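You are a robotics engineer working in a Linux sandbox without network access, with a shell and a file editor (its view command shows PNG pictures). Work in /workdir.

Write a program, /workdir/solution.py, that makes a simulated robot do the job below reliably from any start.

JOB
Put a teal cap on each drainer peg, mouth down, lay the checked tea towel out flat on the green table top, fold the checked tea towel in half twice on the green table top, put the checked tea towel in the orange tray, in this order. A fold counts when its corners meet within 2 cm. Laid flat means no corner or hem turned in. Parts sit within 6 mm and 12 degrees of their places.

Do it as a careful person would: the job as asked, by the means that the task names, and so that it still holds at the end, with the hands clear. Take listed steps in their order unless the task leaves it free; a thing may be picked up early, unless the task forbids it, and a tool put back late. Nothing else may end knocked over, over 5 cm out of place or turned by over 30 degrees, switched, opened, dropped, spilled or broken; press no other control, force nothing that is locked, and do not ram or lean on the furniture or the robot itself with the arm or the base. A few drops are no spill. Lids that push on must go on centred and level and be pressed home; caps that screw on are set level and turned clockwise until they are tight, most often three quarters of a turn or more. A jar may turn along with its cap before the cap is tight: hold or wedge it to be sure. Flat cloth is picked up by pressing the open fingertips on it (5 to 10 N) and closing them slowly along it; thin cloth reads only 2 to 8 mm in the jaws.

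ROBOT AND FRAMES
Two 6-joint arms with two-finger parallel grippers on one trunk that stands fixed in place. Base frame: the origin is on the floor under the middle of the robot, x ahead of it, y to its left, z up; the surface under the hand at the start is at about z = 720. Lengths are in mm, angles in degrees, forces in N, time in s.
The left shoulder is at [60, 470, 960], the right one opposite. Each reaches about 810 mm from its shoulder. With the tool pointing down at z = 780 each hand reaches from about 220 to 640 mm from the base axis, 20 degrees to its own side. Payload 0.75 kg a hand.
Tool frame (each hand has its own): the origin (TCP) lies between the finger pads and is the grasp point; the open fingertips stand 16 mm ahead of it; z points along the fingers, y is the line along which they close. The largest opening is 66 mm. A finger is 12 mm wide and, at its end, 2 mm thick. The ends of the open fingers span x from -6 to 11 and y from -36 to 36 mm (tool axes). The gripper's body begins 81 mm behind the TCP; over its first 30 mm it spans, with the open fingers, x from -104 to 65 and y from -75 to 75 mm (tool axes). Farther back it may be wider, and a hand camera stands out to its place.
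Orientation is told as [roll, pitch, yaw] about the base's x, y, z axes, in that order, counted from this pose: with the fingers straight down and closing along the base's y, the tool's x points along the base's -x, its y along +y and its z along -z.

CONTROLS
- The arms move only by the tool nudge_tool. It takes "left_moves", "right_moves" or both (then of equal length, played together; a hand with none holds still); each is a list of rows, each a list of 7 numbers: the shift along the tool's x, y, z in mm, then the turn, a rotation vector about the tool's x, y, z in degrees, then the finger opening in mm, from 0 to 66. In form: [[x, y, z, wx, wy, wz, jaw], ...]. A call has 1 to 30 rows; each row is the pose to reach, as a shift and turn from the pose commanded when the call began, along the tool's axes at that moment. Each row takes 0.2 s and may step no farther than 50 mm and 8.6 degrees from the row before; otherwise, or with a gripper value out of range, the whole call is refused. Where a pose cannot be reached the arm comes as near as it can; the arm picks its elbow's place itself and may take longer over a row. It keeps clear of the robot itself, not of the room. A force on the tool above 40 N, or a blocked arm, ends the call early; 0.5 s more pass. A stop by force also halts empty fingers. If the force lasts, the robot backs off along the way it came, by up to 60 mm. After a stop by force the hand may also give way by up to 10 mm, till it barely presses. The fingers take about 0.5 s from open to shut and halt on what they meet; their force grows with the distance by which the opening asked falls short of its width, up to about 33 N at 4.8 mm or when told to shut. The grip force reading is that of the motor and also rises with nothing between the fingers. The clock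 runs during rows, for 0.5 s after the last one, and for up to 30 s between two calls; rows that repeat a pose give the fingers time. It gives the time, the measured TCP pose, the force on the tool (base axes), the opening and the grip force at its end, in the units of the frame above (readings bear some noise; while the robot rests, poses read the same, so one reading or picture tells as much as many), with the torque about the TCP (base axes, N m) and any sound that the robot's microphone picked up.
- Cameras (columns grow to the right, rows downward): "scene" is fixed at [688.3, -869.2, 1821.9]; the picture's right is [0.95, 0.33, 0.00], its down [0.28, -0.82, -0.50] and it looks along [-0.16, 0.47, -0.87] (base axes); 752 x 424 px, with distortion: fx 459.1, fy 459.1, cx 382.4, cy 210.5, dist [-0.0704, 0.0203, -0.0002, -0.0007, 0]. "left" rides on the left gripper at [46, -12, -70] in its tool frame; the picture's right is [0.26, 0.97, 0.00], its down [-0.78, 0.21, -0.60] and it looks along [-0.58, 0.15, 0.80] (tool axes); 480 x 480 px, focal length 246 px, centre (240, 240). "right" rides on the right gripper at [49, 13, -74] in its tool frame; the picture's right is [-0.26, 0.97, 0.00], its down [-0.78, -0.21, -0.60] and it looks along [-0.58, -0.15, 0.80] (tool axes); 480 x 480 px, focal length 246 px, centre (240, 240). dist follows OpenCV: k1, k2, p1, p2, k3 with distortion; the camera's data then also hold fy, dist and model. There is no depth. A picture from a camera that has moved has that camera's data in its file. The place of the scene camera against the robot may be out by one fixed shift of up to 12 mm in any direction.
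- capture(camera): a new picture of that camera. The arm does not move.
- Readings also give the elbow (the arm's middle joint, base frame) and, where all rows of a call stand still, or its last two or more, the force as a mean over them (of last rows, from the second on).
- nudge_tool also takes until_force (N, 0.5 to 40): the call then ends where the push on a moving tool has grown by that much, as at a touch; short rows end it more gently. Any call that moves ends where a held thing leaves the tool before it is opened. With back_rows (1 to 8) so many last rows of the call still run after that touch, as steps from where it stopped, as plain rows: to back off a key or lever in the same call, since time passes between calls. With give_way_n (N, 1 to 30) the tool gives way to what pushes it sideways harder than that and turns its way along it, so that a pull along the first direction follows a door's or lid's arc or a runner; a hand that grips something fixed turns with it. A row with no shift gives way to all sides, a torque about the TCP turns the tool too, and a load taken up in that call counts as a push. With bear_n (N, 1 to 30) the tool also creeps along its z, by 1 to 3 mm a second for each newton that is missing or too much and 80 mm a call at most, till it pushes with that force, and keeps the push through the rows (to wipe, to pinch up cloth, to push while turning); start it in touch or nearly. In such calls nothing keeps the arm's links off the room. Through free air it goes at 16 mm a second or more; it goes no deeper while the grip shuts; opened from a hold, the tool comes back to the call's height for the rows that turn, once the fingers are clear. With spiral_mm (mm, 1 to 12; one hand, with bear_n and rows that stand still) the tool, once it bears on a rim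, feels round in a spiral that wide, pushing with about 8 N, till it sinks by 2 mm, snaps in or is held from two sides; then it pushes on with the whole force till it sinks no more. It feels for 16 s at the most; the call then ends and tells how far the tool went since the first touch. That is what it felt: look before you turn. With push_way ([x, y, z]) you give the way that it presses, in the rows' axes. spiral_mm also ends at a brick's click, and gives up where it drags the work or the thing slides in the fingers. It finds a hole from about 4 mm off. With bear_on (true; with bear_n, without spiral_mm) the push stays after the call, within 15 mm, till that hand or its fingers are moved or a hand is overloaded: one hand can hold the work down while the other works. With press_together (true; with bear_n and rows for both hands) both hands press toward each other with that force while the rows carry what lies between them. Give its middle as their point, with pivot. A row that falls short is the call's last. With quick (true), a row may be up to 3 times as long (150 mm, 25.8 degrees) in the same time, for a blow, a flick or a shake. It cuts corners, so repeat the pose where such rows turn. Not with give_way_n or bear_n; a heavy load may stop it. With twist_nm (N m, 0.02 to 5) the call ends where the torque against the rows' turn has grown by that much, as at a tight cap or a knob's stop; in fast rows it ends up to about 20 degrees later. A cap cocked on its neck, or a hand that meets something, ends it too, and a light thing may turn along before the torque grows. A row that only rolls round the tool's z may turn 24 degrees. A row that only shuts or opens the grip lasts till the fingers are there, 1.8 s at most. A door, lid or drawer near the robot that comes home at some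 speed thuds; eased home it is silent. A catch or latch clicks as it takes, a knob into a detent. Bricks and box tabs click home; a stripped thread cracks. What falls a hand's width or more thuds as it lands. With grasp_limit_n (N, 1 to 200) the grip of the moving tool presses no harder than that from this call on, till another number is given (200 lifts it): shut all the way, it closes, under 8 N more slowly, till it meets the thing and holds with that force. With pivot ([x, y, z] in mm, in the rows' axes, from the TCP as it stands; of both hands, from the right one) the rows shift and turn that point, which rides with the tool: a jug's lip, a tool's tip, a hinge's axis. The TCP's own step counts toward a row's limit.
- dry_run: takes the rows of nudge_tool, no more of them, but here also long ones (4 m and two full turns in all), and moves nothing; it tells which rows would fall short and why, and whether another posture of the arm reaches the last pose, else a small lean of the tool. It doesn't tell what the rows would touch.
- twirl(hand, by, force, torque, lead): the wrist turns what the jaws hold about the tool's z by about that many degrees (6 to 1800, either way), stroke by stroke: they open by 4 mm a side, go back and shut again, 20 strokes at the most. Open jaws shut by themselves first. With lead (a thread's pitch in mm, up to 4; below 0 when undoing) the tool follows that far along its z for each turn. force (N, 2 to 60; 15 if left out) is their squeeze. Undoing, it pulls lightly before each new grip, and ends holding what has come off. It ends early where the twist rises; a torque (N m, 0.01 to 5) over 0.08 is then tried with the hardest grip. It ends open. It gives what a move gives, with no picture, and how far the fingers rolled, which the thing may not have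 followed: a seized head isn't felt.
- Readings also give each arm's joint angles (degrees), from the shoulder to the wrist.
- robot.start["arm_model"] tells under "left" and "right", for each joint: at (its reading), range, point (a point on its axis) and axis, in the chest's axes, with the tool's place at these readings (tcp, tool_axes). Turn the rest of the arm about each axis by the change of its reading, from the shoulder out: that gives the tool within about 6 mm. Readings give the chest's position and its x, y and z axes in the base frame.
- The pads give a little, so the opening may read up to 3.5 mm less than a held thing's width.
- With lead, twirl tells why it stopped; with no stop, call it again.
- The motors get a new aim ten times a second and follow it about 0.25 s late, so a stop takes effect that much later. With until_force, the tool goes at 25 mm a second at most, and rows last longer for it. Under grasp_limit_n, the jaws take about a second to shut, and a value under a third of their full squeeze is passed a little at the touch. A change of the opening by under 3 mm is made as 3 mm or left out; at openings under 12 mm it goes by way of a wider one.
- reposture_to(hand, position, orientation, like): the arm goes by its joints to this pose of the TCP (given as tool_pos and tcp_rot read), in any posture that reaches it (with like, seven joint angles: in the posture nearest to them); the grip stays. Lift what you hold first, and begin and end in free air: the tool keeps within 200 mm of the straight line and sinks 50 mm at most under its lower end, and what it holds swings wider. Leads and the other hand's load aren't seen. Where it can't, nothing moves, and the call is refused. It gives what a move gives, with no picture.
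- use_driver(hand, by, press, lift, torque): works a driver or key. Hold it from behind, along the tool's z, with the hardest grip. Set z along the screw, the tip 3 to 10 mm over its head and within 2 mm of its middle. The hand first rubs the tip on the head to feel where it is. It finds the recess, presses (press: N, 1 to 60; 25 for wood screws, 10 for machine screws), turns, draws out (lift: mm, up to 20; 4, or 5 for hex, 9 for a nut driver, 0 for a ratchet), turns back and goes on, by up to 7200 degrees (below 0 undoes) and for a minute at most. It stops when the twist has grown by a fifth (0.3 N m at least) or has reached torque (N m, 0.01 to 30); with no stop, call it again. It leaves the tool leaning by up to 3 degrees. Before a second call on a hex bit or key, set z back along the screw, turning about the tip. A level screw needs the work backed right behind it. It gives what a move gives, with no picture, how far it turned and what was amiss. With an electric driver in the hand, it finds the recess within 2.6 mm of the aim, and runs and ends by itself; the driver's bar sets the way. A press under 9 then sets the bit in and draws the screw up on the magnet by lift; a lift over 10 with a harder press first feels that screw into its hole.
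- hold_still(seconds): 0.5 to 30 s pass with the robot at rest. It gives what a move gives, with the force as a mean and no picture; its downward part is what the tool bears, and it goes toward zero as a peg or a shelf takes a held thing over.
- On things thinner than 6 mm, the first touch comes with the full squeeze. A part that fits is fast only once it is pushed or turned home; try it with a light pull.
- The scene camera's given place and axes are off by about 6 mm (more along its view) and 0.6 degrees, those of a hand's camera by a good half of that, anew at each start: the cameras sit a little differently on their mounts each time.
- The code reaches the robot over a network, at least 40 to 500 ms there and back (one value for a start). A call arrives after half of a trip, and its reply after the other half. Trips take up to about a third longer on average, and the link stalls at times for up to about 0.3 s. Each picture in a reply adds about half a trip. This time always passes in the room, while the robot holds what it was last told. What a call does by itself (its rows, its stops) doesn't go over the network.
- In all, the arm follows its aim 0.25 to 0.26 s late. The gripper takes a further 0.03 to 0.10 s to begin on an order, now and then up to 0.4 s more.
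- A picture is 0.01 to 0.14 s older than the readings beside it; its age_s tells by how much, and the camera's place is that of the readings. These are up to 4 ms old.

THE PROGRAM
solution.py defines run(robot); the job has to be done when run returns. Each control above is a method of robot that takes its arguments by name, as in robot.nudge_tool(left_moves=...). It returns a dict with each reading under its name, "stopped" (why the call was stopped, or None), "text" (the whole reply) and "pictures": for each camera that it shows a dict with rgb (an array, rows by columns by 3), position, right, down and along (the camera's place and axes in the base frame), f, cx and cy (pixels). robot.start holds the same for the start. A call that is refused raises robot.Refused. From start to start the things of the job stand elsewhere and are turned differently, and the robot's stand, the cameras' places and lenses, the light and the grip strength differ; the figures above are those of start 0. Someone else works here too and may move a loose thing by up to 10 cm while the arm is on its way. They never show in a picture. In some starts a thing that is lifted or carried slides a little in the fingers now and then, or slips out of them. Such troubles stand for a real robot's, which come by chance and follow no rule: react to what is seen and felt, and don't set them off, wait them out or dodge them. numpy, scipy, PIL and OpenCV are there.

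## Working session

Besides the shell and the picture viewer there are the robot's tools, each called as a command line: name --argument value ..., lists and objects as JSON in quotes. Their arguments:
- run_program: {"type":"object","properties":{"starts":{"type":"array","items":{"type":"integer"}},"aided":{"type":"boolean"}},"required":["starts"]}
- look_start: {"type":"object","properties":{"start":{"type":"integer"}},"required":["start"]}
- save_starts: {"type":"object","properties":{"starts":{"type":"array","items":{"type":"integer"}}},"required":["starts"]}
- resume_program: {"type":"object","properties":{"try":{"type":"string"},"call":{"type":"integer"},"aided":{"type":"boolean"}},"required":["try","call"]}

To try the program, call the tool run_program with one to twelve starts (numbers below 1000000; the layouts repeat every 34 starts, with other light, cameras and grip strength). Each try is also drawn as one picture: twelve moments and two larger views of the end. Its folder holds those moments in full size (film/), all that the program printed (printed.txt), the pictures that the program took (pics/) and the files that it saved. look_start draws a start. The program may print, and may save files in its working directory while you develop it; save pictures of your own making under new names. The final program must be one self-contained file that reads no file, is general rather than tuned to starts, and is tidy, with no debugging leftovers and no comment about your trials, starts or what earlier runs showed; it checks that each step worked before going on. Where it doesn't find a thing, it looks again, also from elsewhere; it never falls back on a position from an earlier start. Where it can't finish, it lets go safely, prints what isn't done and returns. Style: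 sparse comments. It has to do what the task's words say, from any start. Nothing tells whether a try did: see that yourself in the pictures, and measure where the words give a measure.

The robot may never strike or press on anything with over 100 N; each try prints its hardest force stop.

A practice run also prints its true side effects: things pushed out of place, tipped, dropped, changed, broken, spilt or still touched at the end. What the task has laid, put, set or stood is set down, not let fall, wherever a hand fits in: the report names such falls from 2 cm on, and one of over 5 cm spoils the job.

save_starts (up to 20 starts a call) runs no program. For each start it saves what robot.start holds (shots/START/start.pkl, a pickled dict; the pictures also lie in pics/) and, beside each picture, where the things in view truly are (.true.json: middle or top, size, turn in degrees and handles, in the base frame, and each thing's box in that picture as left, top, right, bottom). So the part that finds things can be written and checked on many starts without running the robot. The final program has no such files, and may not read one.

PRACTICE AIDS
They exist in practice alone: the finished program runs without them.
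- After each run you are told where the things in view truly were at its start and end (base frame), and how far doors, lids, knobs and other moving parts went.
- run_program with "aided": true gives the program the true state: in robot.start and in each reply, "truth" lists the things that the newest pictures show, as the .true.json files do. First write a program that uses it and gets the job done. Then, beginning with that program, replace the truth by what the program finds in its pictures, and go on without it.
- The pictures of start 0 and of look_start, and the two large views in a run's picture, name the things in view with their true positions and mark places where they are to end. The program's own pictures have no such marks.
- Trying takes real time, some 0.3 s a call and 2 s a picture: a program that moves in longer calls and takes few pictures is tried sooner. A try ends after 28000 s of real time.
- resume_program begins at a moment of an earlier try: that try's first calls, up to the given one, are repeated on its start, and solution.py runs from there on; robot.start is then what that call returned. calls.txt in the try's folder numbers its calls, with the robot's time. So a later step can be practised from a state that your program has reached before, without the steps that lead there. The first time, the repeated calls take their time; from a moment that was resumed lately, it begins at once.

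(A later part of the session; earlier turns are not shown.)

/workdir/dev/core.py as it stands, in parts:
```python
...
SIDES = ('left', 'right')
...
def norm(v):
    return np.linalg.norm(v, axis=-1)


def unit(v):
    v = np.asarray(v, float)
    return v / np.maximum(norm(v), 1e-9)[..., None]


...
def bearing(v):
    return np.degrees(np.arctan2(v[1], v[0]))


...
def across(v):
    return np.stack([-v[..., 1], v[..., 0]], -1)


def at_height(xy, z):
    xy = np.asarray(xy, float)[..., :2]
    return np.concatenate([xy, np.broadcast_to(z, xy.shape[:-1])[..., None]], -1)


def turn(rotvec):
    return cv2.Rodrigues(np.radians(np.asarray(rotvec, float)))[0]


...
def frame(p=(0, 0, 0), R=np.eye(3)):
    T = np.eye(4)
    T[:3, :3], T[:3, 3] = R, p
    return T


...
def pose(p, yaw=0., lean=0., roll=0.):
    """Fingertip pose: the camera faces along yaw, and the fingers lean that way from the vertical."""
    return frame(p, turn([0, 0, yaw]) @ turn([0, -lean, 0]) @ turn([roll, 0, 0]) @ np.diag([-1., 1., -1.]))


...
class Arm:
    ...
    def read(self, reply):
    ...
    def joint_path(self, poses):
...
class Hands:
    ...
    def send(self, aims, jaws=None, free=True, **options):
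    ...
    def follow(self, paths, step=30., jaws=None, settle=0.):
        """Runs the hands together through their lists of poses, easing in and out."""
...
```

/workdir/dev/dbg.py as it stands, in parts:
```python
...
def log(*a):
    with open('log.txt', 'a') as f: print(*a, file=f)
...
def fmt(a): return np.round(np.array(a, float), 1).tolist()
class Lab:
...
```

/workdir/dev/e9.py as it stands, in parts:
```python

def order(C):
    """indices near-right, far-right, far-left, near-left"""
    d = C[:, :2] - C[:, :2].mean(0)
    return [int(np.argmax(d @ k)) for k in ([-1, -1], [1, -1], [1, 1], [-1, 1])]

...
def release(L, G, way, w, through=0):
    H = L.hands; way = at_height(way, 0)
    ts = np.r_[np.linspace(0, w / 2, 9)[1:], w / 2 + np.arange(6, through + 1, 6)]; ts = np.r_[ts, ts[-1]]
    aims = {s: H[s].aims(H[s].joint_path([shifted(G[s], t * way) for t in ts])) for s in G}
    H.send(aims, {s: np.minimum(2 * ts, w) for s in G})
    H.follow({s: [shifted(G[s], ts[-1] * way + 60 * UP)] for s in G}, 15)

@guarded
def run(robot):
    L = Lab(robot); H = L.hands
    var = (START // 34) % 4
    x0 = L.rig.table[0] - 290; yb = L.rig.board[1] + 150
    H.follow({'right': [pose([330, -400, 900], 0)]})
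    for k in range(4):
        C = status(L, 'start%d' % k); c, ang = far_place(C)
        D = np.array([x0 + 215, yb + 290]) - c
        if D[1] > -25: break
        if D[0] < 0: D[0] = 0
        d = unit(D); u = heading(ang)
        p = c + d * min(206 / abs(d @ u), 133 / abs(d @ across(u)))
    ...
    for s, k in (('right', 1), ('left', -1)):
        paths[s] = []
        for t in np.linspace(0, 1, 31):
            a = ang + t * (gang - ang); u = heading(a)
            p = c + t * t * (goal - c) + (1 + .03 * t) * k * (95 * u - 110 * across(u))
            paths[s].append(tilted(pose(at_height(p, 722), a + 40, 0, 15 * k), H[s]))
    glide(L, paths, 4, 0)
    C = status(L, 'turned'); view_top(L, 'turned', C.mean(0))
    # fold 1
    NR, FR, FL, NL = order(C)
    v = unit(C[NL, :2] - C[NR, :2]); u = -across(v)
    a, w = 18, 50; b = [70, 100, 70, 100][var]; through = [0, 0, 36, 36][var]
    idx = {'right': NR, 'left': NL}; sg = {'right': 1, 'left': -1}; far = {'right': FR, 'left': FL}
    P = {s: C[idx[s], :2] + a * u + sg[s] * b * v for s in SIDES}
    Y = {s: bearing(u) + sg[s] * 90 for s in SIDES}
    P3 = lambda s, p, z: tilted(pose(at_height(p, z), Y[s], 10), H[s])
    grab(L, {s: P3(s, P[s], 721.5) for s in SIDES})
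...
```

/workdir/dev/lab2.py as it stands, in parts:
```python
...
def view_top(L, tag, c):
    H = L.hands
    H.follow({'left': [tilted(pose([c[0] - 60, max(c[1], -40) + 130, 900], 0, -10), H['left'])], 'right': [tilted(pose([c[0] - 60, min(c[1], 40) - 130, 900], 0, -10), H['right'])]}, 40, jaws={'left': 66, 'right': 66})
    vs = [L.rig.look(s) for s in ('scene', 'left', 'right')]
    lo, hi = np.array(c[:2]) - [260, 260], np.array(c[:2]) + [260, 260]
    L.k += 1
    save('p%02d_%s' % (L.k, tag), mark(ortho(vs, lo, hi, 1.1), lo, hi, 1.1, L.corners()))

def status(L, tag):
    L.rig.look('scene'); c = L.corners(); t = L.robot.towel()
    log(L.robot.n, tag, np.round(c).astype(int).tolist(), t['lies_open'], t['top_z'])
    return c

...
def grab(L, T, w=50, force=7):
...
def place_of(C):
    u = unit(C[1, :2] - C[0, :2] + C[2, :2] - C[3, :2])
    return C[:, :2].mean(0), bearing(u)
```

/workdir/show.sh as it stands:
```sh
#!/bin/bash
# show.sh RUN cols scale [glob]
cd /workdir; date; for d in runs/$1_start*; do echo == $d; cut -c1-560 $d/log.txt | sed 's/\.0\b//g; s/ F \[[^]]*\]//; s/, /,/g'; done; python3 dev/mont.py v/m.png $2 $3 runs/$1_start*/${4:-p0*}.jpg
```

View /workdir/v/m.png

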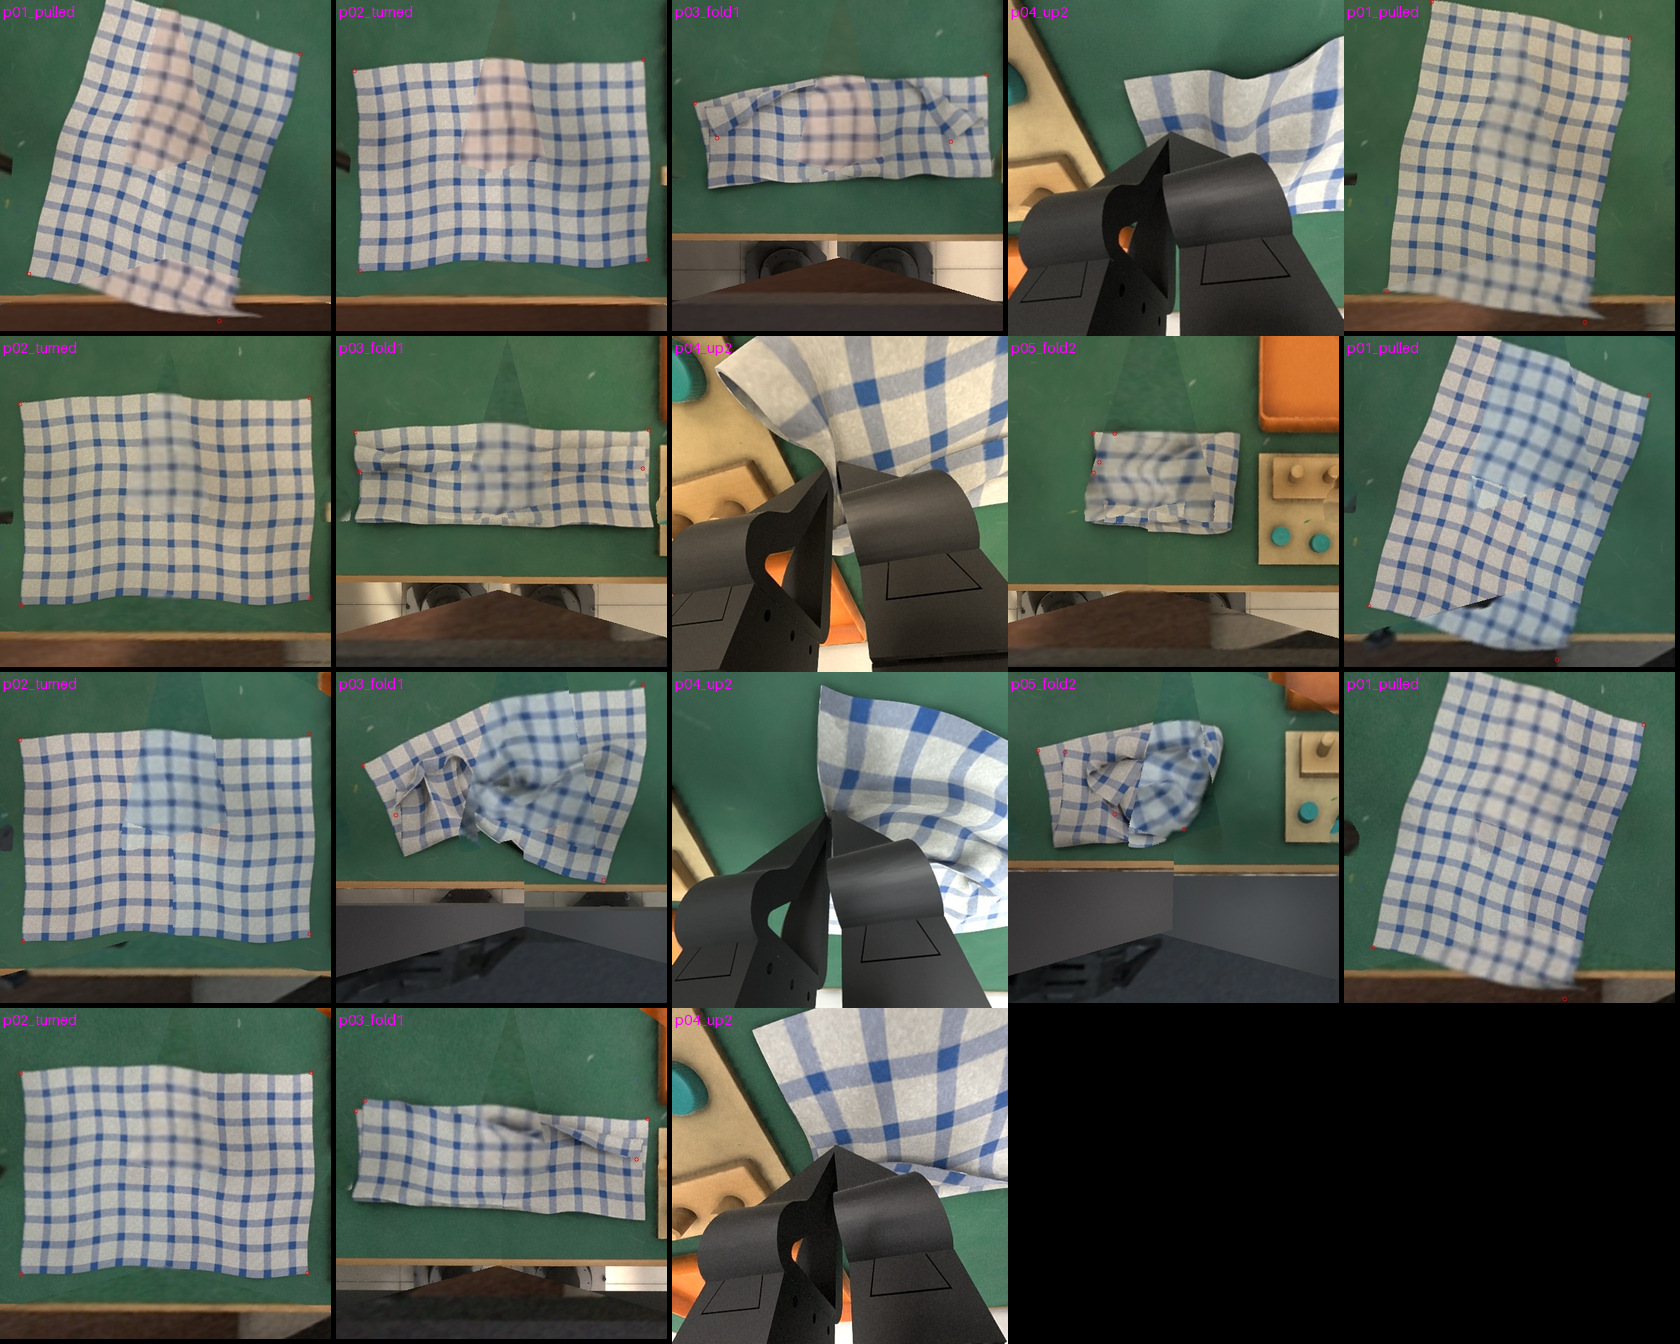

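```bash
cd /workdir
python3 - <<'E'
s=open('/workdir/dev/e9.py').read()
a=s.index('def order'); b=s.index('@guarded')
open('/workdir/dev/lab2.py','a').write('\n'+s[a:b])
body=s[s.index('    x0 = L.rig'):s.index('    # fold 1')]
open('/workdir/dev/lab2.py','a').write('def lay_flat(L):\n    H = L.hands\n'+body+'    return C\n'+'''
def next_var():
    p = '/workdir/dev/counter.txt'; n = int(open(p).read())
    if '/runs/' in os.getcwd(): open(p, 'w').write(str(n + 1))
    return n

def pitched(T, v, angle):
    return frame(T[:3, 3], turn(at_height(v, 0) * angle) @ T[:3, :3])

def script(L, poses, jaws):
    H = L.hands
    aims = {s: H[s].aims(H[s].joint_path(p + p[-1:])) for s, p in poses.items()}
    H.send(aims, {s: list(jaws) + [jaws[-1]] for s in poses})
''')
E
cat > dev/e10.py <<'E'

@guarded
def run(robot):
    L = Lab(robot); H = L.hands
    C = lay_flat(L); var = next_var()
    NR, FR, FL, NL = order(C)
    v = unit(C[NL, :2] - C[NR, :2]); u = -across(v)
    a, w, b, tilt, drape = [(18, 50, 20, 0, 0), (18, 50, 20, 40, 0), (15, 42, 20, 40, 0), (18, 50, 20, 0, 1)][var]
    log('VARIANT', a, w, b, tilt, drape)
    idx = {'right': NR, 'left': NL}; sg = {'right': 1, 'left': -1}
    P = {s: C[idx[s], :2] + a * u + sg[s] * b * v for s in SIDES}
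    Y = {s: bearing(u) + sg[s] * 90 for s in SIDES}
    P3 = lambda s, p, z, t=0: pitched(pose(at_height(p, z), Y[s]), v, t)
    grab(L, {s: P3(s, P[s], 721.5) for s in SIDES}, w)
    P = {s: P[s] + 1 * sg[s] * v for s in SIDES}; half = norm(P['left'] - P['right']) / 2
    if drape:
        both = lambda dx, z: {s: [P3(s, P[s] + dx * u, z)] for s in SIDES}
        H.follow({s: [P3(s, P[s] + d * u, z) for d, z in [(0, 760), (-10, 1060), (0, 1060)]] for s in SIDES}, 25); status(L, 'hang')
        H.follow({s: [P3(s, P[s] + d * u, z) for d, z in [(30, 1020), (90, 1000), (190, 900)]] for s in SIDES}, 15)
        C = status(L, 'high')
        v = unit(C[FL, :2] - C[FR, :2]); u = -across(v); m = (C[FL, :2] + C[FR, :2]) / 2
        G = {s: m + 35 * u - sg[s] * half * v for s in SIDES}
        H.follow({s: [P3(s, G[s] + 25 * u, 765), P3(s, G[s], 733)] for s in SIDES}, 20, settle=2); status(L, 'down')
        release(L, {s: P3(s, G[s], 733) for s in SIDES}, -u, w)
    else:
        H.follow({s: [P3(s, P[s], 760), P3(s, P[s], 720 + 190)] for s in SIDES}, 20)
        C = status(L, 'high')
        v = unit(C[FL, :2] - C[FR, :2]); u = -across(v); m = (C[FL, :2] + C[FR, :2]) / 2
        G = {s: m - (a + w / 2 + 2) * u - sg[s] * half * v for s in SIDES}
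        H.follow({s: [P3(s, G[s] - 25 * u, 765, tilt), P3(s, G[s], 733, tilt)] for s in SIDES}, 20, settle=2); status(L, 'down')
        if tilt:
            ts = np.linspace(0, 1, 11)[1:]; js = np.minimum(ts * 60, 36)
            script(L, {s: [P3(s, G[s] + 50 * t * u, 733 + j / 2 * np.sin(np.radians(tilt)), tilt) for t, j in zip(ts, js)] for s in SIDES}, js)
            H.follow({s: [P3(s, G[s] + 70 * u, 800, tilt / 2)] for s in SIDES}, 15)
        else:
            release(L, {s: P3(s, G[s], 733) for s in SIDES}, u, w)
    C = status(L, 'fold1'); log('   gaps', fmt(C[NR] - C[FR]), fmt(C[NL] - C[FL]))
    L.k = 10; view_top(L, 'fold1', np.array([400, 0]))
E
./build.sh core.py dbg.py lab2.py e10.py; grep -n "" runs/012_start12/calls.txt | sed -n 48,54p; echo "012_start12 52" > dev/resume.txt; for v in 0 1 2 3; do echo $v > dev/counter.txt; python3 dev/fake.py 012_start12 52 3; done; echo 0 > dev/counter.txt
```

```text
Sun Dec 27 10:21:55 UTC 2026
48:48 93.3 s capture
49:49 96.7 s nudge_tool
50:50 96.9 s capture
51:51 97.3 s capture
52:52 97.8 s capture
53:53 102.9 s nudge_tool
54:54 104.1 s nudge_tool
62 high [[299, 235, 721], [310, -219, 722], [625, -218, 721], [615, 238, 721]] 1.0 723.0
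66 down [[299, 235, 721], [310, -219, 722], [625, -218, 721], [615, 238, 721]] 1.0 723.0
orkdir/solution.py", line 690, in run | try: f(robot) | File "/workdir/solution.py", line 883, in run | release(L, {s: P3(s, G[s], 733) for s in SIDES}, u, w) | File "/workdir/solution.py", line 799, in release | aims = {s: H[s].aims(H[s].joint_path([shifted(G[s], t * way) for t in ts])) for s in G} | File "/workdir/solution.py", line 203, in joint_path | raise Trouble('the %s hand cannot reach %s' % (self.side, T[:3, 3].round())) | <run_path>.Trouble: the left hand cannot reach [593. 216. 733.]
   shut [2.3, 2.3]
62 high [[299, 235, 721], [310, -219, 722], [625, -218, 721], [615, 238, 721]] 1.0 723.0
n | try: f(robot) | File "/workdir/solution.py", line 877, in run | H.follow({s: [P3(s, G[s] - 25 * u, 765, tilt), P3(s, G[s], 733, tilt)] for s in SIDES}, 20, settle=2); status(L, 'down') | File "/workdir/solution.py", line 264, in follow | aims[side] = self[side].aims(self[side].joint_path(poses)) | File "/workdir/solution.py", line 203, in joint_path | raise Trouble('the %s hand cannot reach %s' % (self.side, T[:3, 3].round())) | <run_path>.Trouble: the left hand cannot reach [506. 215. 790.]
   shut [2.3, 2.3]
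62 high [[299, 235, 721], [310, -219, 722], [625, -218, 721], [615, 238, 721]] 1.0 723.0
n | try: f(robot) | File "/workdir/solution.py", line 877, in run | H.follow({s: [P3(s, G[s] - 25 * u, 765, tilt), P3(s, G[s], 733, tilt)] for s in SIDES}, 20, settle=2); status(L, 'down') | File "/workdir/solution.py", line 264, in follow | aims[side] = self[side].aims(self[side].joint_path(poses)) | File "/workdir/solution.py", line 203, in joint_path | raise Trouble('the %s hand cannot reach %s' % (self.side, T[:3, 3].round())) | <run_path>.Trouble: the left hand cannot reach [500. 215. 798.]
62 hang [[299, 235, 721], [310, -219, 722], [625, -218, 721], [615, 238, 721]] 1.0 723.0
64 high [[299, 235, 721], [310, -219, 722], [625, -218, 721], [615, 238, 721]] 1.0 723.0
e 690, in run | try: f(robot) | File "/workdir/solution.py", line 870, in run | H.follow({s: [P3(s, G[s] + 25 * u, 765), P3(s, G[s], 733)] for s in SIDES}, 20, settle=2); status(L, 'down') | File "/workdir/solution.py", line 264, in follow | aims[side] = self[side].aims(self[side].joint_path(poses)) | File "/workdir/solution.py", line 203, in joint_path | raise Trouble('the %s hand cannot reach %s' % (self.side, T[:3, 3].round())) | <run_path>.Trouble: the left hand cannot reach [610. 220. 818.]
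```

```bash
cd /workdir && ls && ls runs && cat dev/resume.txt dev/counter.txt
```

```text
__pycache__
build.sh
dev
pics
runs
shots
show.sh
solution.py
start0
v
003_start0
004_start1
004_start2
004_start5
004_start7
005_start1
005_start15
005_start24
005_start31
006_start117
006_start15
006_start49
006_start83
007_start119
007_start153
007_start17
007_start187
007_start51
007_start85
008_start119
008_start153
008_start17
008_start187
008_start51
008_start85
009_start119
009_start17
009_start51
009_start85
010_start119
010_start17
010_start51
010_start85
011_start119
011_start17
011_start51
011_start85
012_start108
012_start12
012_start60
012_start70
012_start12 52
0
```

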